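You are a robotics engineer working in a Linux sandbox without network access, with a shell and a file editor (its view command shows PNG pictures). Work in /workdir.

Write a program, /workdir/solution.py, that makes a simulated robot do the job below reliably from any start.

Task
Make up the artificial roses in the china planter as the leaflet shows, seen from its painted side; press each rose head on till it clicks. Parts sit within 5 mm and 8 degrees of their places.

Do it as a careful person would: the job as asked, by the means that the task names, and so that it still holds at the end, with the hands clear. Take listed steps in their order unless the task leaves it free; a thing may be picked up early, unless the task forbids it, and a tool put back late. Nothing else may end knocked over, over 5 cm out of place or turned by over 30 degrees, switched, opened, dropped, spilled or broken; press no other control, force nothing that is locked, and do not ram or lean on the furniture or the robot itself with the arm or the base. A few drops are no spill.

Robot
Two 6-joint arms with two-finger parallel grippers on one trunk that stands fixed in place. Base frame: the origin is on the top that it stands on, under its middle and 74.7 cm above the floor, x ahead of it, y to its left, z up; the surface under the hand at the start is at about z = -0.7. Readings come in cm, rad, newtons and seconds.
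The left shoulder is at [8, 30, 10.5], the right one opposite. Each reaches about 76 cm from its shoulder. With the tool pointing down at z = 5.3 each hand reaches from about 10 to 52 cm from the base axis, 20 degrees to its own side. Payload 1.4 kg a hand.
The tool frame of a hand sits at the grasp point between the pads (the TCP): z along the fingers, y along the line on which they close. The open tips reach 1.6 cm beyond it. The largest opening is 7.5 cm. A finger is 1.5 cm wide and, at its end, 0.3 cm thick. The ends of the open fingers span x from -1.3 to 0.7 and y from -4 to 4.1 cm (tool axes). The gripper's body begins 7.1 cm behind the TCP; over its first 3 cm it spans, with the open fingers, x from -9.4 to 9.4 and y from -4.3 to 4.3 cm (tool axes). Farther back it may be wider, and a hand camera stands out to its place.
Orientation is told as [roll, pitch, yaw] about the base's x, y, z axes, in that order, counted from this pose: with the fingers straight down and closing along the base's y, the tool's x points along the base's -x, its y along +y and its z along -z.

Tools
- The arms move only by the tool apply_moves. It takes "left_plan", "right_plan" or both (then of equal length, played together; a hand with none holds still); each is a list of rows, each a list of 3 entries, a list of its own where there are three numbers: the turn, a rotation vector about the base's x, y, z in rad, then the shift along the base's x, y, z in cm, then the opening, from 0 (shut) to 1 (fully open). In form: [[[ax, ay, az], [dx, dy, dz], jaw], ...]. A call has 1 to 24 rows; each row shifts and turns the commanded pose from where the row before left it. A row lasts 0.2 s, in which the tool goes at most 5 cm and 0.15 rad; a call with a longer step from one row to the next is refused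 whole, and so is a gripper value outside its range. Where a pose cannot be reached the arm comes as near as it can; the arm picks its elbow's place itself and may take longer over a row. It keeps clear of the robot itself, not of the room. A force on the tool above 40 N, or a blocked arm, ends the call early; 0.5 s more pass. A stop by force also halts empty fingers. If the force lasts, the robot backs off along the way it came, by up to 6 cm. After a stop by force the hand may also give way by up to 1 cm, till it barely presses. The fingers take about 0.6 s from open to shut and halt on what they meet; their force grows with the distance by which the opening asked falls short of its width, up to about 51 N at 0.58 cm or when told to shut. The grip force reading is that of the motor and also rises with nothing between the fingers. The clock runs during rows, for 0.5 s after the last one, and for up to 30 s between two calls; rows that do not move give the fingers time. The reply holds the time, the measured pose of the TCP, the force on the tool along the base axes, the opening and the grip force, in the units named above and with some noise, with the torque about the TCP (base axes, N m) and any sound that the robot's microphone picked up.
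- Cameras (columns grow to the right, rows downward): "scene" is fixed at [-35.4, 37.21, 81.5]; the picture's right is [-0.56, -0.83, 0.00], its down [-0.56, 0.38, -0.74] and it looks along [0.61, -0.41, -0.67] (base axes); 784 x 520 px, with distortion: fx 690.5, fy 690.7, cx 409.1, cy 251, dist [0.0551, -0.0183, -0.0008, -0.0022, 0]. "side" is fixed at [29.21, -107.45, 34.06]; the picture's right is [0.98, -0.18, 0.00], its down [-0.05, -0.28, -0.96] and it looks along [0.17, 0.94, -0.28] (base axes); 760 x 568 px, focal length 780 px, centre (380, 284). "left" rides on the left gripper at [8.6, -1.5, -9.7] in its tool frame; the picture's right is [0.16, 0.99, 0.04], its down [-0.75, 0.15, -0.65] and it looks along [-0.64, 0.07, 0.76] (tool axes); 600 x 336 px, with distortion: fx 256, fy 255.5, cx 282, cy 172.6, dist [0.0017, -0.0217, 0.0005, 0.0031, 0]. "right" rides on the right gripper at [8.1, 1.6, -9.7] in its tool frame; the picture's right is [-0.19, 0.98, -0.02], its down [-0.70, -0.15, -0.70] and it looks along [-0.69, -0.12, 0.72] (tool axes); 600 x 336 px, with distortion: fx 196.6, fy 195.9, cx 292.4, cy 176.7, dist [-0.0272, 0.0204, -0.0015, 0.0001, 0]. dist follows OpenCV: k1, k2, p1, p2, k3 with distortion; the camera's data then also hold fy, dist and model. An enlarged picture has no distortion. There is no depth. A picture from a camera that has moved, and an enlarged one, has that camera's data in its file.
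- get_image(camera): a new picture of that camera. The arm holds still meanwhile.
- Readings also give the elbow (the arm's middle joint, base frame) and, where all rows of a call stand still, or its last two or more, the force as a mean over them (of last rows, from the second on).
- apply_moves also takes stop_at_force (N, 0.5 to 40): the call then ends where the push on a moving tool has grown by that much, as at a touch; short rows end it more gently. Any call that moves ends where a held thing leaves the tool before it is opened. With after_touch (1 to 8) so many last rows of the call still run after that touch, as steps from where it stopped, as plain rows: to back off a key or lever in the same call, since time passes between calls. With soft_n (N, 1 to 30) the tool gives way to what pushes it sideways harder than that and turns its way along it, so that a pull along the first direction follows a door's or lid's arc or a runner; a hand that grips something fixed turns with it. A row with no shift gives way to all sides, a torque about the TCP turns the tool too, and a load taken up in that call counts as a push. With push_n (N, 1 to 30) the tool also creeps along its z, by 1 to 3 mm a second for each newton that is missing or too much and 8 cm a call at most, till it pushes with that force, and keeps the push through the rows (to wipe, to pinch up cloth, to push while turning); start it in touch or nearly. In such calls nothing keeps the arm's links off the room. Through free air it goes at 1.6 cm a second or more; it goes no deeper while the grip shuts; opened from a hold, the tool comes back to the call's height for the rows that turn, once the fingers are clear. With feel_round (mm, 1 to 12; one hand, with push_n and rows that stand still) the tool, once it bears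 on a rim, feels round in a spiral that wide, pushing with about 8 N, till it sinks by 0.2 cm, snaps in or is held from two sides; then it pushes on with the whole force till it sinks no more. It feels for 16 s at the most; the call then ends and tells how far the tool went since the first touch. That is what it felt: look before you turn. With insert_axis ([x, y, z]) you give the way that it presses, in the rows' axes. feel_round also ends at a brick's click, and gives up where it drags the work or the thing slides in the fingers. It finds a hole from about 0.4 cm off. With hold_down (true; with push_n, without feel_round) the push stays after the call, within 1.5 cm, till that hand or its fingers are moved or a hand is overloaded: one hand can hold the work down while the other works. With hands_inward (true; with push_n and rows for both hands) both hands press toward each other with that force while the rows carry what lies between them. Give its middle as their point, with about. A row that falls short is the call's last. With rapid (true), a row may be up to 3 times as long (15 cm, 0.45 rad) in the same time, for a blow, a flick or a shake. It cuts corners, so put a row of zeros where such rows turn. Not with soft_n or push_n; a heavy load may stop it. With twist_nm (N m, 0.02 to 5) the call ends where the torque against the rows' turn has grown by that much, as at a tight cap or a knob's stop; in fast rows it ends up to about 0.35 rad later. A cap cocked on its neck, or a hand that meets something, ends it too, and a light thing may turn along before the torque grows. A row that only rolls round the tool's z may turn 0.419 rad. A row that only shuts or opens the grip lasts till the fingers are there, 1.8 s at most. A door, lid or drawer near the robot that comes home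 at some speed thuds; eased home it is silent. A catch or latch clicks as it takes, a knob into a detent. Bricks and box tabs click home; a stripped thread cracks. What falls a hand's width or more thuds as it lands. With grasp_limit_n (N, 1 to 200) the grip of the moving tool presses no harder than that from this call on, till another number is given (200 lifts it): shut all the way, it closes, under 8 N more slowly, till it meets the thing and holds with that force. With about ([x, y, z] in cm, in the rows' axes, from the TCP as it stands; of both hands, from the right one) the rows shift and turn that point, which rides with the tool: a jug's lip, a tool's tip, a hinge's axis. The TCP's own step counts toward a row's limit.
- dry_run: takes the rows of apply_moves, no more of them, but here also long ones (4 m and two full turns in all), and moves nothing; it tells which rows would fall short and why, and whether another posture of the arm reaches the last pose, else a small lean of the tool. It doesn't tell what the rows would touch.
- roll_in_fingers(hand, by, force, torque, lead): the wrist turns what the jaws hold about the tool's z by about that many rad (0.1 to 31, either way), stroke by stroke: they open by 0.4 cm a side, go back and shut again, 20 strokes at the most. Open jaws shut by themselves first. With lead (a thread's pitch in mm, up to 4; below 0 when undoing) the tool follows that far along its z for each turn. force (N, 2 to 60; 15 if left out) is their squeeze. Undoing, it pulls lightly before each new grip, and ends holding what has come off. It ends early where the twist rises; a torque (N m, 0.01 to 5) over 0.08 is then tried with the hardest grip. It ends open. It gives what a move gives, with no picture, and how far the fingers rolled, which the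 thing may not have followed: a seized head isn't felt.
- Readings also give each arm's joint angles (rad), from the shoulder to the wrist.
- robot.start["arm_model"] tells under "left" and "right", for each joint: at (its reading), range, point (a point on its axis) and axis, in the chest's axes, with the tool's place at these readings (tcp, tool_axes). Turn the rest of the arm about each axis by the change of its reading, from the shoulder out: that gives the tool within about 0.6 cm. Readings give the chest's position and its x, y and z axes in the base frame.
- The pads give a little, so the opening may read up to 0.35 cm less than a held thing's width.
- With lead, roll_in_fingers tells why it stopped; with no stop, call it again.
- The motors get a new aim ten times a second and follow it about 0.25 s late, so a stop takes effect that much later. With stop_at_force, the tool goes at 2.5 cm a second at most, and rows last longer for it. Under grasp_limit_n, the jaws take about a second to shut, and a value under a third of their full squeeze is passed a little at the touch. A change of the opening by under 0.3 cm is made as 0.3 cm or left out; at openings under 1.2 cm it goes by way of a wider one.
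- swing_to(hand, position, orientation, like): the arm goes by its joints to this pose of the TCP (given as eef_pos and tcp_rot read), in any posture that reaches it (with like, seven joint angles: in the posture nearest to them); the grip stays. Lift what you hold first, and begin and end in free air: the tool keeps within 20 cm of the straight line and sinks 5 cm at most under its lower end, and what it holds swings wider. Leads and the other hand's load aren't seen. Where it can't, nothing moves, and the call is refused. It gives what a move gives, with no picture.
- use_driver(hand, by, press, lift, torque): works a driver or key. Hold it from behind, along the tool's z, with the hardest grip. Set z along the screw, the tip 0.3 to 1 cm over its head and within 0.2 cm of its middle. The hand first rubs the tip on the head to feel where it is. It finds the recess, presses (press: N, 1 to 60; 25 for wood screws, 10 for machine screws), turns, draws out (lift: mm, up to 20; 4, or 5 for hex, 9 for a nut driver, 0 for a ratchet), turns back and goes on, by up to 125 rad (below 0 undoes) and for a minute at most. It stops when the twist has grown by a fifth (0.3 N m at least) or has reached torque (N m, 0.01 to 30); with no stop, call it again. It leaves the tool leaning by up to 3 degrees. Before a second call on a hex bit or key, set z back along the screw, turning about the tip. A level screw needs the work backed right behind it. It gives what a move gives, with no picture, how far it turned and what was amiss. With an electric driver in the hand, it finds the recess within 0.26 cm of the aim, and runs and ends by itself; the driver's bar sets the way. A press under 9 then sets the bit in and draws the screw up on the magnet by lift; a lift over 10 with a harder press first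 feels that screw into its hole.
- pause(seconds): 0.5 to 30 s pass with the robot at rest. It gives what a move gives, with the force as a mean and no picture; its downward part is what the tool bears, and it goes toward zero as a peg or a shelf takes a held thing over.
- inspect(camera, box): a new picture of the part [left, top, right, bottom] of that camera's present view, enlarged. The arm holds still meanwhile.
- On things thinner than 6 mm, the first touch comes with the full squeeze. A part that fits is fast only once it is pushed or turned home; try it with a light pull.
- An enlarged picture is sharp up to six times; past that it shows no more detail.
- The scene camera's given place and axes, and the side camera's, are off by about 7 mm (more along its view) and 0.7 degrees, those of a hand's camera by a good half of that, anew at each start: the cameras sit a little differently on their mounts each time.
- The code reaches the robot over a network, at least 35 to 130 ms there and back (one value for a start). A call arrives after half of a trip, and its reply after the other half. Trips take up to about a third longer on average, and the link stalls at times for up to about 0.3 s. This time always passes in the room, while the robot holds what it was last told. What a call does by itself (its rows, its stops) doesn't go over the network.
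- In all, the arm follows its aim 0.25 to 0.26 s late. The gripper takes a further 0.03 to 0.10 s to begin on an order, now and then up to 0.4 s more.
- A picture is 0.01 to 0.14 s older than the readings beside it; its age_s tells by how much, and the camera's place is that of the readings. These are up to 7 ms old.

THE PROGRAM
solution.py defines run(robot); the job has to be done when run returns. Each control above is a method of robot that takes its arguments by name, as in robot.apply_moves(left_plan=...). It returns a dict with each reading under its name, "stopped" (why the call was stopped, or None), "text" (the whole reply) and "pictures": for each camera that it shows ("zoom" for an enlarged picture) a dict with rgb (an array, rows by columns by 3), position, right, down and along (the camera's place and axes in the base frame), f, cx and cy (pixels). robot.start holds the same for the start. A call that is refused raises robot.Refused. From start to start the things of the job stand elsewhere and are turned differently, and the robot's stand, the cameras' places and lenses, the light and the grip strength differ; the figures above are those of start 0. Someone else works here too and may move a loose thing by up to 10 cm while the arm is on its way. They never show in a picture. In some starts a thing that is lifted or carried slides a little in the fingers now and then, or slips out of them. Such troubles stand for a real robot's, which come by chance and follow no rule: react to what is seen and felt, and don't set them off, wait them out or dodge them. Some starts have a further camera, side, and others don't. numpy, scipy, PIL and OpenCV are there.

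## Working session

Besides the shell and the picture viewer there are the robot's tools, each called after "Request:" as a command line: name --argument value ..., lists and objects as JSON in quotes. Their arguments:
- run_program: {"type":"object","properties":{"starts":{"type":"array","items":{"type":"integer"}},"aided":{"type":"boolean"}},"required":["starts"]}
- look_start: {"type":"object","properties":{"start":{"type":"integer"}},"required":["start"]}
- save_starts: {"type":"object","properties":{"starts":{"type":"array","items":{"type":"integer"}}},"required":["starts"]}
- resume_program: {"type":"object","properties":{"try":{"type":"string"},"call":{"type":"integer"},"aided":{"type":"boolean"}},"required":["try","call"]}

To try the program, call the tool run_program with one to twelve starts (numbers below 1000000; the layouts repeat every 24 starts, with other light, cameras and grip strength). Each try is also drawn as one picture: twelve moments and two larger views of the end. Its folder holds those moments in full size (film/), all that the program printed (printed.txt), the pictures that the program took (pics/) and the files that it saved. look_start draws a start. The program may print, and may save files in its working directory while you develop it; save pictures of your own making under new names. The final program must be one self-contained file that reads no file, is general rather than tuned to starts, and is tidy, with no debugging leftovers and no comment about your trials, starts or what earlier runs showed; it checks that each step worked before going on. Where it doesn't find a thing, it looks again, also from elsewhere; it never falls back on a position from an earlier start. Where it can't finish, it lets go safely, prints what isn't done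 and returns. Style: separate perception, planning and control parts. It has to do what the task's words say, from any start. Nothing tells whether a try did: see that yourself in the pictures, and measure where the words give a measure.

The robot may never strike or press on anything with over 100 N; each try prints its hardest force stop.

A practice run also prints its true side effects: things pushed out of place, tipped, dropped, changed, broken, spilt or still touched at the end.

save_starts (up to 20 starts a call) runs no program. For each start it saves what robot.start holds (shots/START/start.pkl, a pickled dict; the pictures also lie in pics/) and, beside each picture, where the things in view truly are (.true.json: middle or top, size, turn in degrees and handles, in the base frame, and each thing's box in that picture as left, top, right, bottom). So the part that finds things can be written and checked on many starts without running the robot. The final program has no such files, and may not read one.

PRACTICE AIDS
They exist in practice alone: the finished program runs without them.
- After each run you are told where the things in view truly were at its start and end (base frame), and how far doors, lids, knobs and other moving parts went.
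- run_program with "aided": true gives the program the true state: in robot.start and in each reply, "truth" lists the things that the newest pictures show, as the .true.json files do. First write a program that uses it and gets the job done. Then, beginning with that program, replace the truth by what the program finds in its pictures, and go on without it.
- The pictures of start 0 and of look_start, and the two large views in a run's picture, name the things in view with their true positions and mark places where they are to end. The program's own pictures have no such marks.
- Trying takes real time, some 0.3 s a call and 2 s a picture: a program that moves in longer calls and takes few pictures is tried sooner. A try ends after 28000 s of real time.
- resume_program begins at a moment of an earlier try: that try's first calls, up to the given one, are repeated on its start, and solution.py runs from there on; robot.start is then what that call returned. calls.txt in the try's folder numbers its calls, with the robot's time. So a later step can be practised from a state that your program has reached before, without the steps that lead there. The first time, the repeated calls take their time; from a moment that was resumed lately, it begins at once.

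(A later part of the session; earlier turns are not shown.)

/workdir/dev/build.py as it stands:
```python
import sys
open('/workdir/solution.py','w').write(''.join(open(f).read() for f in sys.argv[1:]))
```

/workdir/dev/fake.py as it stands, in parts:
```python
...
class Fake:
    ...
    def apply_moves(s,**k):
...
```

View /tmp/m.png

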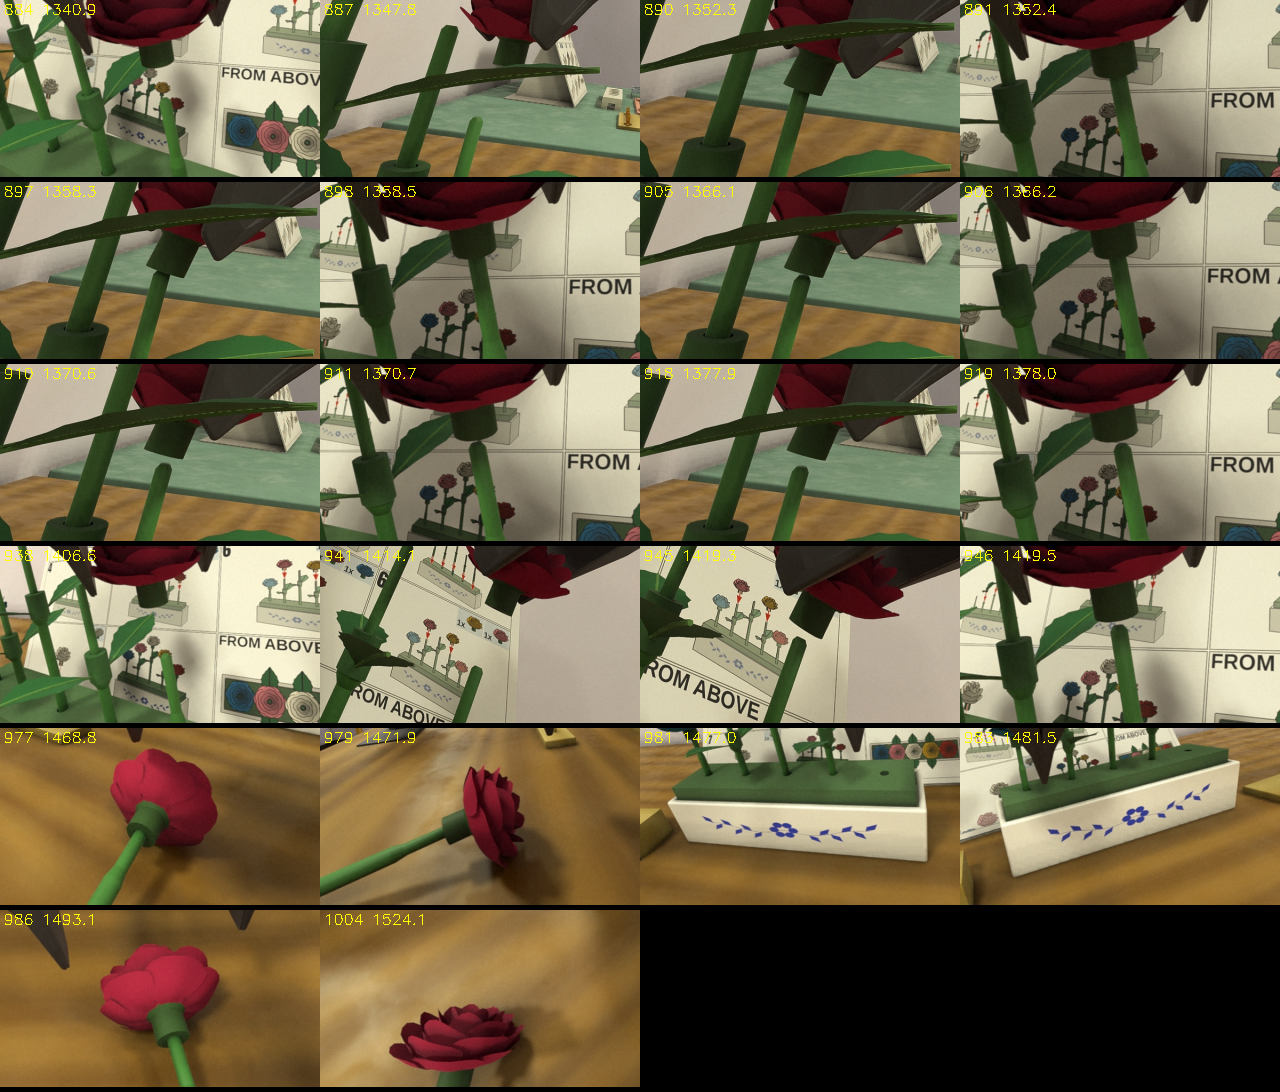

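```bash
cd /workdir; sed -n 944,966p runs/069_start281/calls.txt | cut -c1-300; cat src/60_arm.py
```

```text
944 1419.2 s apply_moves
945 1419.3 s inspect
946 1419.5 s inspect
947 1421.4 s apply_moves
948 1422.3 s apply_moves
949 1423.1 s apply_moves
950 1423.9 s apply_moves
951 1424.8 s apply_moves
952 1426.2 s apply_moves
953 1427.6 s apply_moves
954 1429.0 s apply_moves
955 1430.4 s apply_moves
956 1431.9 s apply_moves
957 1433.3 s apply_moves
958 1435.4 s apply_moves
959 1437.2 s apply_moves
960 1438.1 s swing_to
961 1438.9 s swing_to
962 1440.5 s apply_moves
963 1442.4 s apply_moves
964 1447.9 s apply_moves
965 1449.3 s apply_moves
966 1454.0 s apply_moves


# =============================================================================================
# Control
# =============================================================================================

FRICTION_BAND = np.array([5.0, 11.0, 12.0, 12.5, 10.0, 5.5]) / 1000   # a joint trails its aim by this
JOINT_STIFFNESS = np.array([80.0, 80.0, 80.0, 10.0, 10.0, 10.0])      # N m per rad
STRAIGHT_ELBOW = FOREARM_BEND + 0.1
AIM_TRIES = grid(*[np.linspace(-1, 1, 9)] * 3)
AIM_SCATTER = grid(*[(-0.05, 0.05)] * 3)


class Link:
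    """Makes the calls to the robot, and hands the readings in each reply to both arms."""

    def __init__(self, robot):
        self.robot, self.arms, self.sounds = robot, [], ""

    @property
    def clicked(self):
        return "click" in self.sounds or "snap" in self.sounds

    def call(self, name, **arguments):
        try:
            reply = getattr(self.robot, name)(**arguments)
        except self.robot.Refused as refusal:
            raise Trouble(f"{name} was refused: {refusal}") from refusal
        for arm in self.arms:
            if arm.hand + "_eef_pos" in reply:
                arm.take_reading(reply)
        self.sounds += str(reply.get("heard") or "")
        return reply


class Arm:
    """Moves one arm in calibrated coordinates, allowing for its friction, play and sag."""

    def __init__(self, link, hand):
        self.link, self.hand, self.motors = link, hand, MOTORS[hand]
        self.band, self.play = np.array([-FRICTION_BAND, FRICTION_BAND]), np.zeros(6)
        self.jaw, self.read, self.held, self.grip, self.first_grip = 1.0, None, None, None, None
        self.reserved = []          # postures that the other arm has to leave free
        self.failures = []          # poses of the tool in which it did not get hold of a part
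        self.take_reading(link.robot.start)
        self.aim, self.adrift = self.motors.forward(self.read), False
        self.lens = link.robot.start["pictures"][hand]
        axes = rot_exp(rot_log(np.c_[self.lens["right"], self.lens["down"], self.lens["along"]]))
        self.given_mount = inverse(self.aim) @ pose(axes, self.lens["position"])
        self.adopt(Calibration(hand, self.given_mount))

    def adopt(self, calibration):
        self.chain, self.mount = calibration.chain, calibration.mount
        self.bias, self.backlash = calibration.bias, calibration.backlash

    def take_reading(self, reply):
        position, orientation, a = (reply[f"{self.hand}_{name}"] for name in ("eef_pos", "tcp_rot", "joint angles"))
        side = SIDE[self.hand]
        q = self.motors.solve(pose(Rotation.from_euler("xyz", orientation).as_matrix() @ TOOL_DOWN, position))[0]
        coarse = np.array([-side * a[0], a[1], a[3], a[4], -side * (a[5] - math.pi / 2), -side * a[6]])
        q = q if np.abs(q - coarse).max() < 0.05 else coarse
        if self.read is not None:
            self.play = np.clip(self.play + (q - self.read) / np.maximum(self.backlash, 1e-5), -1, 1)
        self.read = q
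        self.width, self.squeeze = (float(reply[f"{self.hand}_{name}"]) for name in ("gripper_width", "finger_force"))
        self.force = np.array(reply[self.hand + "_wrist_force"], float)
        if self.held:
            self.bring_along(self.held)

    def hold(self, part):
        """From now on the part, as it is placed, rides with the hand."""
        self.grip = inverse(self.pose) @ part.pose
        if self.held is not part:
            self.held, self.first_grip = part, self.grip
        self.bring_along(part)

    def bring_along(self, part):
        """Moves a held part with the hand. Leaves and roses give in the grip."""
        part.pose = self.pose @ self.grip
        if part.kind in ("leaf", "rose"):
            full = part.scale * (HANDLING["rose"].width if self.width > 2.2 else 2 * HUB_RADIUS)
            squash = np.clip(1 - (self.width + 0.08) / full, 0, 0.35)
            part.form = np.eye(3) - squash * np.outer(self.grip[1, :3], self.grip[1, :3])

    def release(self):
        if self.held:
            self.held.form = np.eye(3)
        self.held = None

    def grips(self, part):
        """Whether the fingers stand about as far apart as the part is thick."""
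        handling = HANDLING[part.kind]
        return handling.least < self.width / part.scale < handling.most

    @property
    def joints(self):
        return self.read + self.bias(self.read) + sag(self.read) - self.backlash * self.play

    @property
    def pose(self):
        return self.chain.forward(self.joints)

    @property
    def parked(self):
        return np.array([1.0 * SIDE[self.hand], -0.55, 1.45, 1.35, 0, 0])

    def balls(self, q=None):
        return np.column_stack(arm_balls(self.chain.links(self.joints if q is None else q), self.width, self.mount))

    def motor_angles(self, q):
        return q - self.bias(q) - sag(q)

    def lead(self):
        """How far each joint's aim lies ahead of its reading."""
        return self.motors.solve(self.aim)[0] - self.read

    def send(self, aims, **options):
        """Plays a list of aims for the tool, one row each."""
        for first in range(0, len(aims), 24):
            rows, aim = [], self.aim
            for T in aims[first:first + 24]:
                turn = np.round(rot_log(T[:3, :3] @ aim[:3, :3].T), 3)
                shift = np.round(T[:3, 3] - aim[:3, 3], 2)
                aim = pose(rot_exp(turn) @ aim[:3, :3], aim[:3, 3] + shift)
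                rows.append([turn.tolist(), shift.tolist(), self.jaw])
            reply = self.link.call("apply_moves", **{self.hand + "_plan": rows}, **options)
            self.aim, stopped = aim, reply["stopped"] or ""
            if stopped or any("out of reach" in key for key in reply):
                for arm in self.link.arms:
                    arm.reset_aim()
                if not stopped and length((self.aim - aim)[:3, 3]) > 1.5:
                    stopped = "out of reach"
            for arm in self.link.arms:
                arm.check_hold(stopped)
            if stopped:
                raise Trouble(f"the {self.hand} arm stopped short: {stopped}")

    def reset_aim(self):
        """Aims the arm at where it is, since after a stop its aim is not known. An elbow that is straight is bent."""
        q, side = self.motors.solve(self.motors.forward(self.read))[0], SIDE[self.hand]
        if self.read[2] < STRAIGHT_ELBOW:
            q += (JOINT_LOW[2] + 0.15 - q[2]) * np.array([0, -0.5, 1, -0.5, 0, 0])
        self.aim, self.adrift = self.motors.forward(q), True
        with contextlib.suppress(Trouble):
            self.link.call("swing_to", hand=self.hand, position=self.aim[:3, 3].tolist(),
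                           orientation=Rotation.from_matrix(self.aim[:3, :3] @ TOOL_DOWN.T).as_euler("xyz").tolist(),
                           like=np.r_[-side * q[0], q[1], 0, q[2:4], math.pi / 2 - side * q[4], -side * q[5]].tolist())
            self.adrift = False

    def check_hold(self, stopped):
        part = self.held
        if part and ((self.hand + " hand" in stopped and "left the tool" in stopped) or not self.grips(part)):
            self.release()
            raise Dropped(f"the {part.name} slipped out of the fingers")

    def rows_along(self, corners, speed):
        """Aims for a run through motor angles that eases in and out."""
        fine = np.vstack([np.linspace(a, b, 3 + int(np.abs(b - a).max() / 0.05))[:-1]
                          for a, b in zip(corners, corners[1:])] + [corners[-1]])
        change = np.diff(self.motors.forward(fine), axis=0)
        effort = np.max([length(change[:, :3, 3]) / 4.4, np.abs(np.diff(fine, axis=0)).max(1) / 0.2,
                         np.linalg.norm(change[:, :3, :3], axis=(1, 2)) / math.sqrt(2) / 0.135], axis=0)
        along = np.r_[0, np.cumsum(effort + 1e-6)] / speed
        pace = np.r_[0.5, np.ones(math.ceil(along[-1]) - 1), 0.5]
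        marks = np.cumsum(pace) / pace.sum() * along[-1]
        rows = np.array([np.interp(marks, along, fine[:, j]) for j in range(6)]).T
        return list(self.motors.forward(np.clip(rows, JOINT_LOW + 0.012, JOINT_HIGH - 0.012)))

    def follow(self, path, speed=1.0, smooth=False):
        """Runs through joint-space waypoints, resting at each unless they lie on a smooth line."""
        corners = [self.motors.solve(self.aim)[0]] + [self.motor_angles(q) for q in path]
        aims = []
        for run in [corners] if smooth else zip(corners, corners[1:]):
            aims += self.rows_along(run, speed)
            aims.append(aims[-1])
        self.band += 0.3 * (np.array([-FRICTION_BAND, FRICTION_BAND]) - self.band)
        self.send(aims + aims[-1:])

    def glide(self, target, speed=0.3):
        """Moves the tool to a pose on a straight line, each joint's aim leading by its friction."""
        start = self.pose
        shares = np.linspace(0, 1, 5)[:, None]
        turn = rot_log(target[:3, :3] @ start[:3, :3].T)
        line = pose(rot_exp(shares * turn) @ start[:3, :3], start[:3, 3] + shares * (target[:3, 3] - start[:3, 3]))
        q, room = self.chain.solve(line)
        if room[1:].min() < -0.05:
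            raise Trouble(f"a straight move of the {self.hand} arm is out of reach")
        steps = np.diff(q, axis=0)
        self.follow(np.vstack([q[0] + 0.1 * steps[0], q[1:]])
                    + 0.8 * FRICTION_BAND * np.tanh(np.vstack([steps[0], steps]) / 0.002), speed, smooth=True)

    def slide(self, shift, pace=1.0):
        """Shifts the aim along a straight line, pace cm a row."""
        count = max(1, math.ceil(length(shift) / pace))
        self.send([shifted(self.aim, shift * (k + 1) / count) for k in range(count)])

    def wiggle(self, radius):
        """Runs the aim once round a level circle, which frees a part that has jammed."""
        circle = heading(np.linspace(0, 2.5 * math.pi, 14)) * np.r_[0.5, np.ones(12), 0.5][:, None]
        self.send([*shifted(self.aim, radius * circle), self.aim])

    def nudge(self, shift, point=(0, 0, 0), weights=(1, 1, 0.5), pace=0.6):
        """Shifts a point of the tool, picking the aim that gets it there through the joints' friction."""
        links = self.motors.links(self.read)
        response = jacobian(links, apply(links[-1], point))[:3]
        to_joints = np.linalg.inv(jacobian(links, links[-1][:3, 3]))[:, :3]
        lead, before, best = self.lead(), self.read, np.array(shift, float)
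        for reach in (1.2, 0.35, 0.1, 0.03):
            tries = best + reach * AIM_TRIES
            leads = lead + (tries[:, None] + AIM_SCATTER) @ to_joints.T
            steps = leads - np.clip(leads, *self.band)
            slack = np.clip(steps, -self.backlash * (1 + self.play), self.backlash * (1 - self.play))
            misses = ((steps - slack) @ response.T - shift) * weights
            cost = (misses ** 2).sum(2).mean(1) + 1e-5 * (((leads - steps) / FRICTION_BAND) ** 2).sum(2).mean(1)
            best = tries[np.argmin(cost)]
        self.slide(best, pace)
        lead, step = self.lead(), self.read - before
        for row, sign in enumerate((-1, 1)):
            at_edge = (sign * step > 0.002 + 2 * self.backlash) | (sign * lead > sign * self.band[row])
            limits = np.sort([sign * 0.1 * FRICTION_BAND, sign * 2.2 * FRICTION_BAND], axis=0)
            self.band[row] = np.clip(self.band[row] + 0.5 * at_edge * (lead - self.band[row]), *limits)

    def settle(self, target, point=(0, 0, 0), across=0.05, height=0.12, tries=6):
        """Brings a point of the tool to a place, within the given errors if it can."""
        for attempt in range(tries):
            miss = target - apply(self.pose, point)
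            if length(miss[:2]) < across * (1 + 0.1 * attempt) and abs(miss[2]) < height:
                return True
            if attempt and length(self.force) > 9:
                break
            self.nudge(miss, point, (1, 1, min(1.0, 1.3 * across / height)))
        return False

    def presser(self, point):
        """Gives a function that pushes a point of the tool straight down with a force, keeping it in line."""
        start, correction = self.motors.forward(self.read), np.zeros(6)

        def push(force, **options):
            tool = shifted(start, UP * (self.motors.forward(self.read) - start)[2, 3])
            q = self.motors.solve(tool)[0]
            correction[:] = np.clip(correction + 0.6 * (q - self.read), -0.08, 0.08)
            torque = jacobian(self.motors.links(q), apply(tool, point))[2] * force / 100
            aims = self.rows_along([self.motors.solve(self.aim)[0], q + correction - torque / JOINT_STIFFNESS], 0.4)
            self.send(aims + aims[-1:], **options)
        return push

    def set_opening(self, width, force=None, rows=3):
        self.jaw = float(np.clip(width / FULL_OPENING, 0, 1))
        self.send([self.aim] * rows, **({"grasp_limit_n": float(force)} if force else {}))

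    def close_on(self, part):
        """Shuts the fingers on a part, and anew if they come to squeeze it far harder than they were asked to."""
        force = HANDLING[part.kind].force
        self.set_opening(0.0, force, 5)
        for _ in range(5):
            if self.squeeze > 3 * force and self.grips(part):
                self.set_opening(opening_for(part, RELEASE))
                self.set_opening(0.0, force, 5)

    def photograph(self, points=None, margin=0.0):
        """An undistorted picture from the hand's camera, enlarged round the points if some are given."""
        lens = View(self.lens, self.pose @ self.mount)
        low, high = np.zeros(2), lens.size
        if points is not None:
            pixels = np.clip(lens.project(points), 0, lens.size)
            span = (np.ptp(pixels, axis=0) + 2 * margin * lens.pixels_per_cm(points.mean(0))) / lens.size
            span = np.clip(span.max(), 1 / 6, 1) * lens.size
            low = np.clip((pixels.min(0) + pixels.max(0) - span) / 2, 0, lens.size - span)
            high = low + span
        return self.link.call("inspect", camera=self.hand, box=[round(v) for v in (*low, *high)])["pictures"]["zoom"]
```

```bash
cd /workdir; cat dev/hook.py | head -120; cat dev/b.sh; cat dev/ask.py; grep -n "class Step" -A95 src/*.py | cut -d- -f3- | head -130
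```

```text
import weakref, resource, pickle, time, io, traceback
np.set_printoptions(precision=2, suppress=True, linewidth=220)
_T0 = time.time(); TRUTH = []; _PICS = {}
def note(*a):
    print(f"[{time.time()-_T0:.0f}|{time.process_time():.0f}|{Spy.calls}]", *[round(float(v), 2) if isinstance(v, (float, np.floating)) else v for v in a], file=open("notes.txt", "a"))
DRIFT = {}
def note_drift(seen, drifts, pivot):
    for row in seen:
        for p, d in zip(row, drifts):
            if p: DRIFT[p.view.camera.tobytes()] = d
class Spy:
    calls = 0
    def __init__(s, r): s.r = r; s.start = r.start; s.Refused = r.Refused; s.eat("start", {}, r.start)
    def eat(s, name, k, reply):
        with open("calls.pkl", "ab") as f: pickle.dump((Spy.calls, name, k, {a: b for a, b in reply.items() if a not in ("pictures", "text")}), f)
        reply.pop("truth", None)
        for p in (reply.get("pictures") or {}).values():
            if name == "inspect": p["rgb"] = np.ascontiguousarray(p["rgb"]); _PICS[id(p["rgb"])] = Spy.calls, weakref.finalize(p["rgb"], _PICS.pop, id(p["rgb"]), None)
        if reply.get("stopped") or reply.get("heard"): note("  !!", name, reply.get("stopped"), reply.get("heard"))
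    def __getattr__(s, name):
        def call(**k):
            try: reply = getattr(s.r, name)(**k)
            except s.Refused as e: note("  !! REFUSED", name, k.get("hand"), str(e)[:150]); raise
            Spy.calls += 1; s.eat(name, k, reply); return reply
        return call
class _P(pickle.Pickler):
    def persistent_id(s, o):
        if isinstance(o, Spy): return ("robot", 0)
        if isinstance(o, type) and globals().get(o.__name__) is o: return ("class", o.__name__)
        if isinstance(o, Shape): return ("shape", next(n for n, x in SHAPES.items() if x is o))
        if isinstance(o, np.ndarray) and o.ndim == 3 and o.dtype == np.uint8: return ("pic", (_PICS[id(o)][0] if id(o) in _PICS else -1, o.shape))
@functools.cache
def _files(folder):
    import glob
    files = sorted(glob.glob(folder + "/pics/*_zoom.png"), key=lambda f: int(f.split("/")[-1].split("_")[0]))
    calls = [r[0] for r in _records(folder + "/calls.pkl") if r[1] == "inspect"]
    return dict(zip(calls[::-1], files[::-1]))
def _load(data, folder, robot=None):
    class U(pickle.Unpickler):
        def persistent_load(s, p):
            if p[0] == "pic":
                im = cv2.imread(_files(folder)[p[1][0]]) if p[1][0] >= 0 else None
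                return np.zeros(p[1][1], np.uint8) if im is None else np.ascontiguousarray(im[..., ::-1])
            return robot if p[0] == "robot" else globals()[p[1]] if p[0] == "class" else SHAPES[p[1]]
    import zlib
    return U(io.BytesIO(zlib.decompress(data))).load()
def _records(path):
    with open(path, "rb") as f:
        while True:
            try: yield pickle.load(f)
            except (EOFError, pickle.UnpicklingError): return
def _snap(cls, name):
    plain = getattr(cls, name)
    def wrapped(*a, **k):
        import zlib
        b = io.BytesIO(); _P(b).dump(a)
        with open("snaps.pkl", "ab") as f: pickle.dump((Spy.calls, name, zlib.compress(b.getvalue(), 1)), f)
        return plain(*a, **k)
    setattr(cls, name, wrapped)
def true_part(t):
    n = t["name"].replace("china ", "").replace("stem block", "block").replace("flower ", "").replace(" pair", "").replace(" head", "")
    if n not in SHAPES: return None
    sh = SHAPES[n]; ext = np.ptp(sh.corners, axis=0)
    sc = t["size"][2] / (2 * sh.bulk[0]) if "stem" in n else max(t["size"][:2]) / {"planter": 26.5, "block": 25.1, "leaf": 11.1}.get(n, 4.7)
    R = rot_z(np.radians(t["yaw"] + 90 * (n == "leaf")))
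    p = Part(n, pose(R, np.array(t["centre"]) - UP * t["size"][2] / 2), sc); p.t = t; return p
Arm.failures = []; Arm.adrift = False; Arm.__getattr__ = lambda s, n: s.grip if n == "first_grip" else object.__getattribute__(s, n)
RESUME = None
KIT = ("planter", "block", *STEM_ROW, "leaf", *[c + " rose" for c in ROSE_COLOURS])
_run = run
def run(robot):
    for c, n in ((Inspector, "fit"), (Inspector, "fit_joint"), (Job, "take_step"), (Job, "fetch"), (Survey, "find_kit"), (Survey, "find"), (Fitter, "carry"), (Job, "finish")): _snap(c, n)
    robot = Spy(robot)
    try:
        if RESUME:
            folder = "/workdir/runs/" + RESUME[0]
            job = _load([r for r in _records(folder + "/snaps.pkl") if r[0] == RESUME[1] and r[1] in ("take_step", "finish", "fetch")][0][2], folder, robot)[0]
            job.steps = job.steps[:RESUME[2]]
            try: job.assemble(); job.review()
            except Trouble as t: print("gave up", t)
            job.finish()
        else: _run(robot)
    except Exception:
        note(traceback.format_exc()); print(traceback.format_exc()[-700:])
    note("END", resource.getrusage(resource.RUSAGE_SELF).ru_maxrss // 1024, "MB")
#!/bin/sh
cd /workdir; python3 dev/build.py src/*.py dev/hook.py "$@" && python3 -m py_compile solution.py
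exec(open('dev/L.py').read())
import re
for run in sorted(glob.glob('runs/'+sys.argv[1]+'*')):
    R={c:r for c,n,k,r in _records(run+'/calls.pkl')}; print(run)
    T={}; last=0; on=len(sys.argv)>2
    for l in open(run+'/notes.txt'):
        m=re.match(r'\[\d+\|\d+\|(\d+)\] (.*)',l)
        if not m: continue
        c=int(m[1]); s=re.sub(r' +',' ',m[2])
        for k in range(last,c+1):
            for t in R[k].get('truth') or []: T[t['name']]=t
        last=c
        if s.startswith('askew'):
            on=True
            P=true_part(T['china planter']); along=float(s.split()[3]); st=[t for k in range(c-3,c+1) for t in R[k].get('truth') or [] if s.split()[1] in t['name']]
            t=min(st,key=lambda t:length((np.array(t['centre'])-foot)[:2])); ro=min([u for u in T.values() if 'rose head' in u['name']],key=lambda u:length((np.array(t['centre'])-u['centre'])[:2]))
            lf=min([u for k in range(max(c-8,0),c+1) for u in R[k].get('truth') or [] if 'leaf pair' in u['name']],key=lambda u:length((np.array(t['centre'])-u['centre'])[:2]))
            l0=apply(inverse(P.pose),np.array(ro['centre'])); l0[0]-=HOLES[np.abs(HOLES*P.scale-l0[0]).argmin()]*P.scale
            print(c,s[6:],'| true tilt',t['tilt'],'rose',np.round(10*(P.pose[:3,:3]@l0)[:2]),'yaw',round(np.degrees(wrap(np.radians(lf['yaw']-P.t['yaw']),math.pi))))
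        elif re.search('place .* stem',s): foot=np.array(re.findall(r'\[(.*?)\]',s)[-2].split(),float)
        elif on and re.search('TROUBLE|INJECT|REVIEW|  back|!!|Trace',m[2]): print(c,s[:120])
src/45_grasp.py:104:class Step:
    """One part going into or onto its base, at a place along the planter."""

    DEPTHS = {"block": PLANTER[2] - PLANTER_FLOOR, "stem": BLOCK[2], "leaf": COLLAR_DEPTH + 0.15,
              "rose": SOCKET_DEPTH}

    def __init__(self, part, base, planter, along=0.0):
        self.part, self.base, self.planter, self.along = part, base, planter, along
        self.clicked = self.done = False

    @property
    def depth(self):
        return self.DEPTHS[self.part.kind] * self.part.scale

    @property
    def mouth(self):
        """Where the part's foot meets the base."""
        if self.part.kind != "stem":
            return self.base.top
        holes = self.base.at(grid(HOLES, [0], [BLOCK[2]]))
        return holes[length(holes - self.planter.at((self.along, 0, 0))).argmin()]

    @property
    def pivot(self):
        """The point about which a stem that is the base rocks in its hole."""
        return self.base.at(UP * BLOCK[2] / 2)

    @property
    def upright(self):
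        return rot_z(bearing(self.planter.pose[:3, 0]) + math.pi / 2 * (self.part.kind == "leaf"))

    @property
    def seat(self):
        return pose(rot_between(UP, self.base.axis) @ self.upright, self.mouth - self.depth * self.base.axis)

    @property
    def sunk(self):
        """How far the part's foot is below the mouth."""
        return (self.mouth - self.part.foot) @ self.base.axis

    @property
    def offset(self):
        """How far the part's foot is beside the line along which it goes in."""
        return length(self.mouth - self.sunk * self.base.axis - self.part.foot)

    @property
    def twist(self):
        if self.part.kind not in ("block", "leaf"):
            return 0.0
        return wrap(bearing(self.upright.T @ self.part.pose[:3, 0]), math.pi)

    @property
    def engaged(self):
        return self.offset < 0.9 and -0.2 < self.sunk < self.depth + 1 and self.part.axis[2] > 0.9

    @property
    def seated(self):
        return (self.engaged and self.sunk > self.depth - 0.45 and abs(self.twist) < 0.085
                and (self.clicked or self.part.kind != "rose"))

    def lined_up(self, depth):
        """The pose nearest to the part's own in which it is in line with its base, its foot at that depth."""
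        R = rot_z(-self.twist) @ self.part.pose[:3, :3]
        return pose(rot_between(R[:, 2], self.base.axis) @ R, self.mouth - depth * self.base.axis)

    def routes(self):
        """Each way to the seat, as a run of the part's poses."""
        if self.part.kind == "block":
            return block_routes(self.base)
        seats = (self.seat @ HANDLING[self.part.kind].spins)[:, None]
        return np.vstack([shifted(seats, np.outer([self.depth + over, self.depth, 0], self.base.axis))
                          for over in APPROACHES])

    def preview(self):
        """A stand-in for the part where it will be in the end."""
        height = PLANTER_FLOOR
        if self.base.kind == "stem":
            height += STEM_HEIGHT[self.base.name] - self.DEPTHS[self.part.kind]
        return Part(self.part.name, pose(self.upright, self.planter.at((self.along, 0, height))), self.part.scale)


def plan_steps(parts, colours):
    """The leaflet's steps. The planter's x axis runs from left to right as seen from its painted side."""
    planter, block, *loose = parts

    def take(name):
        return loose.pop([part.name for part in loose].index(name))

    stems = [take(name) for name in STEM_ROW]
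    return ([Step(block, planter, planter)]
            + [Step(stems[k], block, planter, HOLES[k]) for k in (2, 1, 3, 0, 4)]
            + [Step(take("leaf"), stems[k], planter, HOLES[k]) for k in (1, 3, 2)]
            + [Step(take(colours[k] + " rose"), stems[k], planter, HOLES[k]) for k in (0, 4, 1, 3, 2)])


def comfort(space, tools):
```

```bash
cd /workdir; grep -n "HARDEST_PRESS\|SOCKET_DEPTH\|LIGHT_GRIP" src/*.py | head; sed -n 918,935p runs/069_start281/calls.txt; cp solution.py /tmp/solution_069.py
cat > solution.py <<'EOF'
def run(robot):
    def show(r):
        print({k: v for k, v in r.items() if k.startswith("right") or k in ("heard", "stopped", "clock")})
        for t in r.get("truth") or []:
            if "red rose" in t["name"] or "short" in t["name"] or "blue rose" in t["name"]:
                print("  ", t["name"], t["centre"], t.get("size"), t.get("tilt"))
    show(robot.start)
    show(robot.get_image(camera="left"))
    show(robot.get_image(camera="right"))
EOF
```

```text
src/15_kit.py:13:CALYX_RADIUS, CALYX_HEIGHT, SOCKET_DEPTH = 0.6, 1.1, 1.0
src/45_grasp.py:22:HARDEST_PRESS, LIGHT_GRIP = 32.0, 3.0
src/45_grasp.py:108:              "rose": SOCKET_DEPTH}
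src/45_grasp.py:239:        pressed = q[..., 3] - lever * HARDEST_PRESS / 100 / JOINT_STIFFNESS[3]
src/75_skills.py:189:            arm.set_opening(0.0, LIGHT_GRIP, 2)
src/75_skills.py:198:        for force in np.arange(4.0, HARDEST_PRESS + 1, 3.5):
918 1377.9 s inspect
919 1378.0 s inspect
920 1379.2 s apply_moves
921 1380.2 s apply_moves
922 1381.0 s apply_moves
923 1382.4 s apply_moves
924 1383.9 s apply_moves
925 1385.3 s apply_moves
926 1386.7 s apply_moves
927 1388.2 s apply_moves
928 1389.6 s apply_moves
929 1391.4 s apply_moves
930 1393.2 s apply_moves
931 1394.1 s swing_to
932 1394.9 s swing_to
933 1396.5 s apply_moves
934 1398.3 s apply_moves
935 1403.8 s apply_moves
```

Request:
resume_program --try "069_start281" --call 957 --aided true

```text
start 281: the program ran to its end; ended at 1434 s after 2 calls; force stops 0; side effects: fl red is still touched; picture: runs/070_start281/film.png
truly, at the start (base frame, cm): china planter middle [45.3, -18.5, 2.8], turned -99.0 degrees; stem block middle [23.4, -16.0, 3.1], turned 115.0 degrees; short flower stem middle [45.6, 16.0, 6.7], turned -96.0 degrees; medium flower stem middle [44.2, 2.5, 8.5], turned -96.0 degrees; leaf pair middle [60.7, 11.2, 0.7], turned 3.0 degrees; long flower stem middle [45.8, 20.5, 10.4], turned -96.0 degrees; leaf pair middle [39.7, 29.3, 0.7], turned 111.0 degrees; medium flower stem middle [45.1, 11.5, 8.5], turned -96.0 degrees; leaf pair middle [29.6, 3.7, 1.8], turned -89.0 degrees; short flower stem middle [44.6, 7.0, 6.7], turned -96.0 degrees; blue rose head middle [13.3, -51.4, 1.6], turned 108.0 degrees; pink rose head middle [33.3, -45.2, 2.7], turned 116.0 degrees; white rose head middle [19.0, -35.9, 1.6], turned -111.0 degrees; yellow rose head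 middle [29.4, -33.2, 1.6], turned 29.0 degrees; red rose head middle [33.6, -60.1, 2.7], turned -65.0 degrees; rose planter leaflet middle [62.7, -20.7, 13.3], turned -95.0 degrees
truly, at the end (base frame, cm): china planter middle [45.3, -18.5, 2.8], turned -99.0 degrees; stem block middle [45.5, -18.5, 4.1], turned 81.0 degrees; short flower stem middle [47.1, -7.8, 7.1], turned -127.0 degrees; medium flower stem middle [46.2, -13.2, 9.0], turned -114.0 degrees; leaf pair middle [44.5, -23.8, 12.1], turned -100.0 degrees; long flower stem middle [45.4, -18.5, 10.8], turned -151.0 degrees; leaf pair middle [45.5, -18.5, 15.8], turned -98.0 degrees; medium flower stem middle [44.6, -23.8, 9.0], turned -129.0 degrees; leaf pair middle [46.2, -13.2, 12.1], turned -97.0 degrees; short flower stem middle [43.9, -29.0, 7.1], turned -126.0 degrees; blue rose head middle [47.1, -7.8, 14.3], turned -130.0 degrees; pink rose head middle [33.3, -45.2, 2.7], turned 116.0 degrees; white rose head middle [19.0, -35.9, 1.6], turned -111.0 degrees; yellow rose head middle [29.4, -33.2, 1.6], turned 29.0 degrees; red rose head middle [43.8, -29.1, 14.2], turned 3.0 degrees; rose planter leaflet middle [62.7, -20.7, 13.3], turned -95.0 degrees
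{'stopped': None, 'clock': 1433.3, 'right_eef_pos': [43.49, -29.09, 12.83], 'right_tcp_rot': [-0.049, -0.74, 0.687], 'right_wrist_force': [-0.4, -0.2, 19.6], 'right_moment': [0.05, -0.1, -0.02], 'right_gripper_width': 5.02, 'right_finger_force': 31.7, 'right_joint angles': [-0.113, -0.007, 0.0, 1.927, 0.623, 1.103, -0.637], 'right_elbow': [7.79, -30.2, 36.91], "right joints allow a turn about the tool's z of": [2.793, -1.396]}
   short flower stem [47.1, -7.8, 7.1] [0.8, 0.8, 12.7] 0
   short flower stem [43.9, -29.0, 7.1] [0.8, 0.8, 12.7] 1
   blue rose head [47.1, -7.8, 14.3] [5.1, 5.1, 3.8] 0
   red rose head [43.8, -29.1, 14.2] [5.1, 5.1, 3.8] 6
{'stopped': None}
   short flower stem [47.1, -7.8, 7.1] [0.8, 0.8, 12.7] 0
   short flower stem [43.9, -29.0, 7.1] [0.8, 0.8, 12.7] 1
   blue rose head [47.1, -7.8, 14.3] [5.1, 5.1, 3.8] 0
   red rose head [43.8, -29.1, 14.2] [5.1, 5.1, 3.8] 6
{'stopped': None}
   short flower stem [47.1, -7.8, 7.1] [0.8, 0.8, 12.7] 0
   short flower stem [43.9, -29.0, 7.1] [0.8, 0.8, 12.7] 1
   blue rose head [47.1, -7.8, 14.3] [5.1, 5.1, 3.8] 0
   red rose head [43.8, -29.1, 14.2] [5.1, 5.1, 3.8] 6
```

Request:
resume_program --try "069_start281" --call 961

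```text
start 281: the program ran to its end; ended at 1439 s after 2 calls; force stops 0; side effects: fl red is still touched; picture: runs/071_start281/film.png
truly, at the start (base frame, cm): china planter middle [45.3, -18.5, 2.8], turned -99.0 degrees; stem block middle [23.4, -16.0, 3.1], turned 115.0 degrees; short flower stem middle [45.6, 16.0, 6.7], turned -96.0 degrees; medium flower stem middle [44.2, 2.5, 8.5], turned -96.0 degrees; leaf pair middle [60.7, 11.2, 0.7], turned 3.0 degrees; long flower stem middle [45.8, 20.5, 10.4], turned -96.0 degrees; leaf pair middle [39.7, 29.3, 0.7], turned 111.0 degrees; medium flower stem middle [45.1, 11.5, 8.5], turned -96.0 degrees; leaf pair middle [29.6, 3.7, 1.8], turned -89.0 degrees; short flower stem middle [44.6, 7.0, 6.7], turned -96.0 degrees; blue rose head middle [13.3, -51.4, 1.6], turned 108.0 degrees; pink rose head middle [33.3, -45.2, 2.7], turned 116.0 degrees; white rose head middle [19.0, -35.9, 1.6], turned -111.0 degrees; yellow rose head middle [29.4, -33.2, 1.6], turned 29.0 degrees; red rose head middle [33.6, -60.1, 2.7], turned -65.0 degrees; rose planter leaflet middle [62.7, -20.7, 13.3], turned -95.0 degrees
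truly, at the end (base frame, cm): china planter middle [45.3, -18.5, 2.8], turned -99.0 degrees; stem block middle [45.4, -18.4, 4.1], turned 81.0 degrees; short flower stem middle [47.1, -7.8, 7.1], turned -127.0 degrees; medium flower stem middle [46.2, -13.2, 9.0], turned -114.0 degrees; leaf pair middle [44.5, -23.8, 12.1], turned -100.0 degrees; long flower stem middle [45.4, -18.5, 10.8], turned -151.0 degrees; leaf pair middle [45.5, -18.5, 15.8], turned -98.0 degrees; medium flower stem middle [44.6, -23.8, 9.0], turned -129.0 degrees; leaf pair middle [46.2, -13.2, 12.1], turned -97.0 degrees; short flower stem middle [43.9, -29.0, 7.1], turned -126.0 degrees; blue rose head middle [47.1, -7.8, 14.3], turned -130.0 degrees; pink rose head middle [33.3, -45.2, 2.7], turned 116.0 degrees; white rose head middle [19.0, -35.9, 1.6], turned -111.0 degrees; yellow rose head middle [29.4, -33.2, 1.6], turned 29.0 degrees; red rose head middle [43.8, -29.1, 14.3], turned 2.0 degrees; rose planter leaflet middle [62.7, -20.7, 13.3], turned -95.0 degrees
{'stopped': None, 'clock': 1438.9, 'right_eef_pos': [43.89, -29.12, 13.73], 'right_tcp_rot': [-0.08, -0.763, 0.714], 'right_wrist_force': [-0.3, -0.2, -0.1], 'right_moment': [0.0, 0.0, -0.02], 'right_gripper_width': 5.02, 'right_finger_force': 31.7, 'right_joint angles': [-0.115, -0.021, 0.0, 1.918, 0.614, 1.1, -0.641], 'right_elbow': [7.49, -30.2, 36.91]}
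{'stopped': None}
{'stopped': None}
```

```bash
cd /workdir; cat src/65_station.py
```

```text
TALLEST_THING = 20.5


class Station:
    """Both arms and what is known of the table: moves safely, and takes pictures."""

    def __init__(self, robot):
        self.link = Link(robot)
        self.arms = self.link.arms = [Arm(self.link, hand) for hand in SIDE]
        self.fixtures = {"leaflet": (pose(position=(80, 0, 0)), (30, 60, 29), 0.0)}
        self.floor, self.parts, self.bare_spots, self.stem_axes = TALLEST_THING, [], [], []
        cells = grid(np.arange(-4.0, 80, 5), np.arange(-72.0, 74, 5), [2.0])
        self.table = cells[np.min([length((cells - arm.chain.foot)[:, :2]) for arm in self.arms], axis=0) < 72]

    def other(self, arm):
        return self.arms[self.arms[0] is arm]

    @property
    def free_arms(self):
        return [arm for arm in self.arms if not arm.held]

    @property
    def plumb(self):
        """The way that is straight up at the planter, as its bare stems were seen to stand."""
        return unit(np.median(self.stem_axes, axis=0))

    def leans(self, stem):
        """A stem has some play in its hole: at rest it either stands plumb or leans on the hole's edge."""
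        return angle_between(stem.axis, self.plumb) > 0.018

    def space(self, arm, opening=None, without=(), alone=False, extra=()):
        """The room that an arm has: now, or with the other arm parked, or with parts taken away or added."""
        solids = [part.solid() for part in (*self.parts, *extra) if part not in (*without, arm.held)]
        other, load = self.other(arm), None
        if arm.held:
            balls = arm.held.balls()
            load = np.c_[apply(arm.grip, balls[:, :3]), balls[:, 3]]
        others = [other.balls(q)[:-FINGER_COUNT] for q in other.reserved]
        others.append(other.balls(other.parked if alone else None))
        return Space(arm, [*self.fixtures.values(), *solids], self.floor, np.vstack(others),
                     max(arm.width, arm.jaw * FULL_OPENING) if opening is None else opening, load)

    def screens(self):
        """The fingers and fixtures, as wedges that block the sight."""
        return ([wedge for arm in self.arms for wedge in finger_wedges(arm.pose, arm.width)]
                + [solid_wedge(solid) for name, solid in self.fixtures.items() if name != "wall"])

    def wedges(self, without=()):
        return [wedge for part in self.parts if part not in without for wedge in part.wedges()]

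    def view(self, arm, points=None, margin=0.0):
        balls = np.vstack([STAND_BALLS] + [each.balls()[:-FINGER_COUNT] for each in self.arms])
        return View(arm.photograph(points, margin), arm.pose @ arm.mount, arm.hand, balls, self.screens())

    def move(self, arm, q):
        if arm.adrift or arm.read[2] < STRAIGHT_ELBOW:
            arm.reset_aim()
        if travel(q, arm.joints) > 1.5:
            path = plan_path(self.space(arm), arm.joints, q)
            if path is None:
                raise Trouble(f"no free way for the {arm.hand} arm")
            arm.follow(path, 0.7 if arm.held else 1.0)

    def visit(self, arm, postures):
        """Goes to each of the postures that it can get to."""
        for q in postures:
            try:
                self.move(arm, q)
            except Dropped:
                raise
            except Trouble as trouble:
                note("skipped", trouble)
                continue
            yield q

    def park(self, arm):
        self.move(arm, arm.parked)

    def rise(self):
        """Lifts both hands straight up over everything, leaning them no more than the reach demands."""
        for arm in self.arms:
            start, path = arm.pose, []
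            axis = np.cross(unit(start[:3, 3] - arm.chain.foot), UP)
            leans = rot_exp(np.linspace(0, 1, 21)[:, None] * unit(axis)) @ start[:3, :3]
            for height in np.linspace(start[2, 3] + 1, TALLEST_THING + 5, 8):
                q, room = arm.chain.solve(pose(leans, np.r_[start[:2, 3], height]))
                path.append(q[np.argmax(np.minimum(room, 0.05))])
            arm.follow(path, 0.7, smooth=True)
            arm.jaw = 0.0

    def overview(self, cells, count):
        """Pictures of some cells of the table from high up, in tiles."""
        arms = self.free_arms
        for arm in arms:
            self.park(arm)
            arm.jaw = 0.0
        spaces, views = [self.space(arm, 0.0) for arm in arms], []
        for space in spaces:
            space.floor = TALLEST_THING
        wedges = [solid_wedge(self.fixtures["leaflet"]), *(solid_wedge(part.solid()) for part in self.parts[:2])]
        for arm, postures in zip(arms, plan_survey(spaces, arms, cells, wedges, count)):
            for _ in self.visit(arm, postures):
                lens = View(arm.lens, arm.pose @ arm.mount, None, arm.balls())
                shown = cells[lens.shows(cells, 0, wedges)]
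                tiles = (lens.project(shown) > lens.size / 2) @ [1, 2]
                views += [self.view(arm, shown[tiles == tile], 3.0) for tile in range(4) if (tiles == tile).sum() > 3]
            self.park(arm)
        return views

    def look_at(self, points, margin, elevation, beside=(), without=()):
        """Takes the free arm that is better placed for it to where it sees the points. Gives its view, or None."""
        sight = points, self.screens(), self.wedges(without), beside, elevation
        plans = [(*plan_watch(self.space(arm, 0.0), arm, *sight), arm) for arm in self.free_arms]
        for _, q, arm in sorted(plans, key=lambda plan: -plan[0]):
            if q is not None:
                if self.space(arm).clearance(arm.joints)[0] > 1.0:
                    arm.jaw = 0.0
                for _ in self.visit(arm, [q]):
                    return self.view(arm, points, margin)
        return None


class LeafletReader:
    """Finds the leaflet, and calibrates both arms on views of it."""

    def __init__(self, station):
        self.station, self.size = station, 1.0
        self.sightings, self.postures, self.whites = [], [], {hand: [] for hand in SIDE}
        self.sheet = self.find()
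        station.fixtures.update(leaflet=leaflet_solid(self.sheet, 1.0, 5.0), wall=wall_solid(self.sheet, []))
        self.model = sheet_layout(4)
        self.reference = self.face()
        self.model = flatten(blur(self.reference, 1.3), np.linalg.inv(sheet_raster(SHEET_DETAIL)), 4)

    def find(self):
        """The sheet's rough pose."""
        planes = [sheet_pose(np.array([x, y, 13.0]), facing)
                  for x, y, facing in grid(np.arange(54, 92, 3.5), [-18, 0, 18], np.arange(-0.8, 0.81, 0.16))]
        for out, turn in ((16, 0.3), (20, 0.0), (24, 0.6)):
            found = []
            for arm in self.station.arms:
                side = SIDE[arm.hand]
                self.station.move(arm, arm.chain.solve(pose(tool_rotation(-side * turn, 0.8), (40, side * out, 28)))[0])
                view = self.station.view(arm)
                score, homography = search_sheet(view, planes, 14.0)
                if score > 0.25:
                    sheet = sheet_from_homography(view, homography)
                    view = self.station.view(arm, apply(sheet, SHEET_POINTS), 5.0)
                    found.append((*align_sheet(view, sheet_to_picture(view, sheet), sheet_layout(4)), view))
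            score, homography, view = max(found, key=lambda item: item[0], default=(0, None, None))
            if score > 0.55:
                return sheet_from_homography(view, homography)
        raise Trouble("the leaflet was not found")

    def face(self):
        """A flattened grey picture of the whole sheet, taken from in front of it."""
        for border in (2.5, 1.5, 0.5, 0.0, -1.0):
            corners = apply(self.sheet, grid(*np.linspace(-border, SHEET + border, 3).T, [0]))
            view = self.station.look_at(corners, 2.0, (0.3, 0.8), [corners[1]])
            score, homography = self.match(view) if view else (0.0, None)
            note("face", border, score)
            if score > 0.6:
                self.sheet = sheet_from_homography(view, homography)
                return flatten(view.rgb, sheet_to_picture(view, self.sheet), SHEET_DETAIL).mean(2)
        raise Trouble("the leaflet could not be seen as a whole")

    @property
    def scaled(self):
        return self.sheet @ np.diag([self.size, self.size, 1, 1])

    @property
    def floor(self):
        """The table's height, as the leaflet's stand tells it."""
        return apply(self.scaled, (SHEET[0] / 2, SHEET[1], 0))[2] - 0.7

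    def match(self, view):
        planes = [self.scaled @ pose(position=UP * depth) for depth in (-6, -3, 0, 3, 6)]
        _, homography = search_sheet(view, planes, 8.0)
        return (0.0, None) if homography is None else align_sheet(view, homography, self.model)

    def sight(self, arm):
        view = self.station.view(arm, apply(self.scaled, SHEET_POINTS), 3.0)
        _, homography = self.match(view)
        pairs = None if homography is None else match_sheet(view, homography, self.reference)
        if pairs is not None:
            self.sightings.append((view, *pairs))
            self.postures.append((arm.hand, arm.read + sag(arm.read), arm.play))
            self.whites[arm.hand].append(paper_white(flatten(view.rgb, cv2.findHomography(*pairs)[0], 4)))

    def calibrate(self, count):
        """Takes about count more views with each hand, and fits the arms to all views so far."""
        station = self.station
        for arm in station.arms:
            wanted = len(self.whites[arm.hand]) + count
            for _ in range(3):
                missing = wanted - len(self.whites[arm.hand])
                if missing >= 2:
                    for _ in station.visit(arm, plan_calibration(station.space(arm), arm, self.sheet, missing)):
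                        self.sight(arm)
            station.park(arm)
        if min(map(len, self.whites.values())) < 4:
            raise Trouble("the leaflet could not be seen well enough")
        mounts = {arm.hand: arm.given_mount for arm in station.arms}
        fitted, self.sheet, self.size = calibrate(self.postures, true_sheet_poses(self.sightings), mounts, self.sheet)
        for arm in station.arms:
            arm.adopt(fitted[arm.hand])
        station.fixtures.update(leaflet=leaflet_solid(self.sheet, self.size, 0.8),
                                wall=wall_solid(self.sheet, station.parts))

    def colours(self):
        """The roses' colours from left to right, once two close looks at the leaflet agree on them."""
        eyes, readings = [], []
        for _ in range(6):
            view = self.station.look_at(apply(self.scaled, SHEET_ROSES), 4.0, (0.3, 1.0), eyes[-1:])
            if view:
                flat = flatten(blur(view.rgb, 1.0), sheet_to_picture(view, self.scaled), SHEET_DETAIL)
                colours = read_colours(flat, np.median(self.whites[view.hand], axis=0))
                if colours and colours in readings:
                    return colours
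                eyes.append(view.eye), readings.append(colours)
        raise Trouble("the colours on the leaflet could not be read")
```

```bash
cd /workdir; cat > solution.py <<'EOF'
def run(robot):
    def show(r):
        print({k: v for k, v in r.items() if k in ("heard", "stopped", "right_eef_pos", "right_tcp_rot", "right_wrist_force")})
        for t in r.get("truth") or []:
            if "red rose" in t["name"] or ("short" in t["name"] and t["centre"][1] < -20):
                print("  ", t["name"], t["centre"], t.get("tilt"))
    show(robot.start)
    for dz in (0.2, 0.3, 0.5, 1.0):
        show(robot.apply_moves(right_plan=[[[0, 0, 0], [0, 0, dz], 0.0], [[0, 0, 0], [0, 0, 0], 0.0]]))
EOF
```

```text
(no output)
```

Request:
resume_program --try "069_start281" --call 961 --aided true

```text
start 281: the program ran to its end; ended at 1443 s after 4 calls; force stops 0; side effects: fl red is still touched; picture: runs/072_start281/film.png
truly, at the start (base frame, cm): china planter middle [45.3, -18.5, 2.8], turned -99.0 degrees; stem block middle [23.4, -16.0, 3.1], turned 115.0 degrees; short flower stem middle [45.6, 16.0, 6.7], turned -96.0 degrees; medium flower stem middle [44.2, 2.5, 8.5], turned -96.0 degrees; leaf pair middle [60.7, 11.2, 0.7], turned 3.0 degrees; long flower stem middle [45.8, 20.5, 10.4], turned -96.0 degrees; leaf pair middle [39.7, 29.3, 0.7], turned 111.0 degrees; medium flower stem middle [45.1, 11.5, 8.5], turned -96.0 degrees; leaf pair middle [29.6, 3.7, 1.8], turned -89.0 degrees; short flower stem middle [44.6, 7.0, 6.7], turned -96.0 degrees; blue rose head middle [13.3, -51.4, 1.6], turned 108.0 degrees; pink rose head middle [33.3, -45.2, 2.7], turned 116.0 degrees; white rose head middle [19.0, -35.9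, 1.6], turned -111.0 degrees; yellow rose head middle [29.4, -33.2, 1.6], turned 29.0 degrees; red rose head middle [33.6, -60.1, 2.7], turned -65.0 degrees; rose planter leaflet middle [62.7, -20.7, 13.3], turned -95.0 degrees
truly, at the end (base frame, cm): china planter middle [45.3, -18.5, 2.8], turned -99.0 degrees; stem block middle [45.4, -18.4, 4.2], turned 81.0 degrees; short flower stem middle [47.1, -7.8, 7.1], turned -127.0 degrees; medium flower stem middle [46.2, -13.2, 9.0], turned -114.0 degrees; leaf pair middle [44.5, -23.8, 12.1], turned -100.0 degrees; long flower stem middle [45.4, -18.5, 10.8], turned -151.0 degrees; leaf pair middle [45.4, -18.5, 15.8], turned -98.0 degrees; medium flower stem middle [44.6, -23.8, 9.0], turned -129.0 degrees; leaf pair middle [46.2, -13.2, 12.1], turned -97.0 degrees; short flower stem middle [43.6, -29.0, 8.1], turned -127.0 degrees; blue rose head middle [47.0, -7.8, 14.3], turned -130.0 degrees; pink rose head middle [33.3, -45.2, 2.7], turned 116.0 degrees; white rose head middle [19.0, -35.9, 1.6], turned -111.0 degrees; yellow rose head middle [29.4, -33.2, 1.6], turned 29.0 degrees; red rose head middle [43.2, -29.1, 15.3], turned 2.0 degrees; rose planter leaflet middle [62.7, -20.7, 13.3], turned -95.0 degrees
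{'stopped': None, 'right_eef_pos': [43.89, -29.12, 13.73], 'right_tcp_rot': [-0.08, -0.763, 0.714], 'right_wrist_force': [-0.3, -0.2, -0.1]}
   short flower stem [43.9, -29.0, 7.1] 1
   red rose head [43.8, -29.1, 14.3] 5
{'stopped': None, 'right_eef_pos': [43.88, -29.13, 13.73], 'right_tcp_rot': [-0.08, -0.763, 0.714], 'right_wrist_force': [-0.3, 0.4, -0.7]}
   short flower stem [43.9, -29.0, 7.1] 1
   red rose head [43.8, -29.1, 14.3] 5
{'stopped': None, 'right_eef_pos': [43.66, -29.05, 13.74], 'right_tcp_rot': [-0.068, -0.756, 0.707], 'right_wrist_force': [-1.7, -0.4, 0.8], 'heard': 'snap'}
   short flower stem [43.8, -29.0, 7.1] 1
   red rose head [43.6, -29.1, 14.3] 4
{'stopped': None, 'right_eef_pos': [43.47, -29.15, 14.04], 'right_tcp_rot': [-0.059, -0.747, 0.698], 'right_wrist_force': [-1.7, -0.3, -1.2]}
   short flower stem [43.7, -29.0, 7.4] 2
   red rose head [43.4, -29.1, 14.5] 4
{'stopped': None, 'right_eef_pos': [43.26, -29.1, 14.79], 'right_tcp_rot': [-0.052, -0.738, 0.693], 'right_wrist_force': [-2.6, 0.9, -1.7]}
   short flower stem [43.6, -29.0, 8.1] 3
   red rose head [43.2, -29.1, 15.3] 3
```

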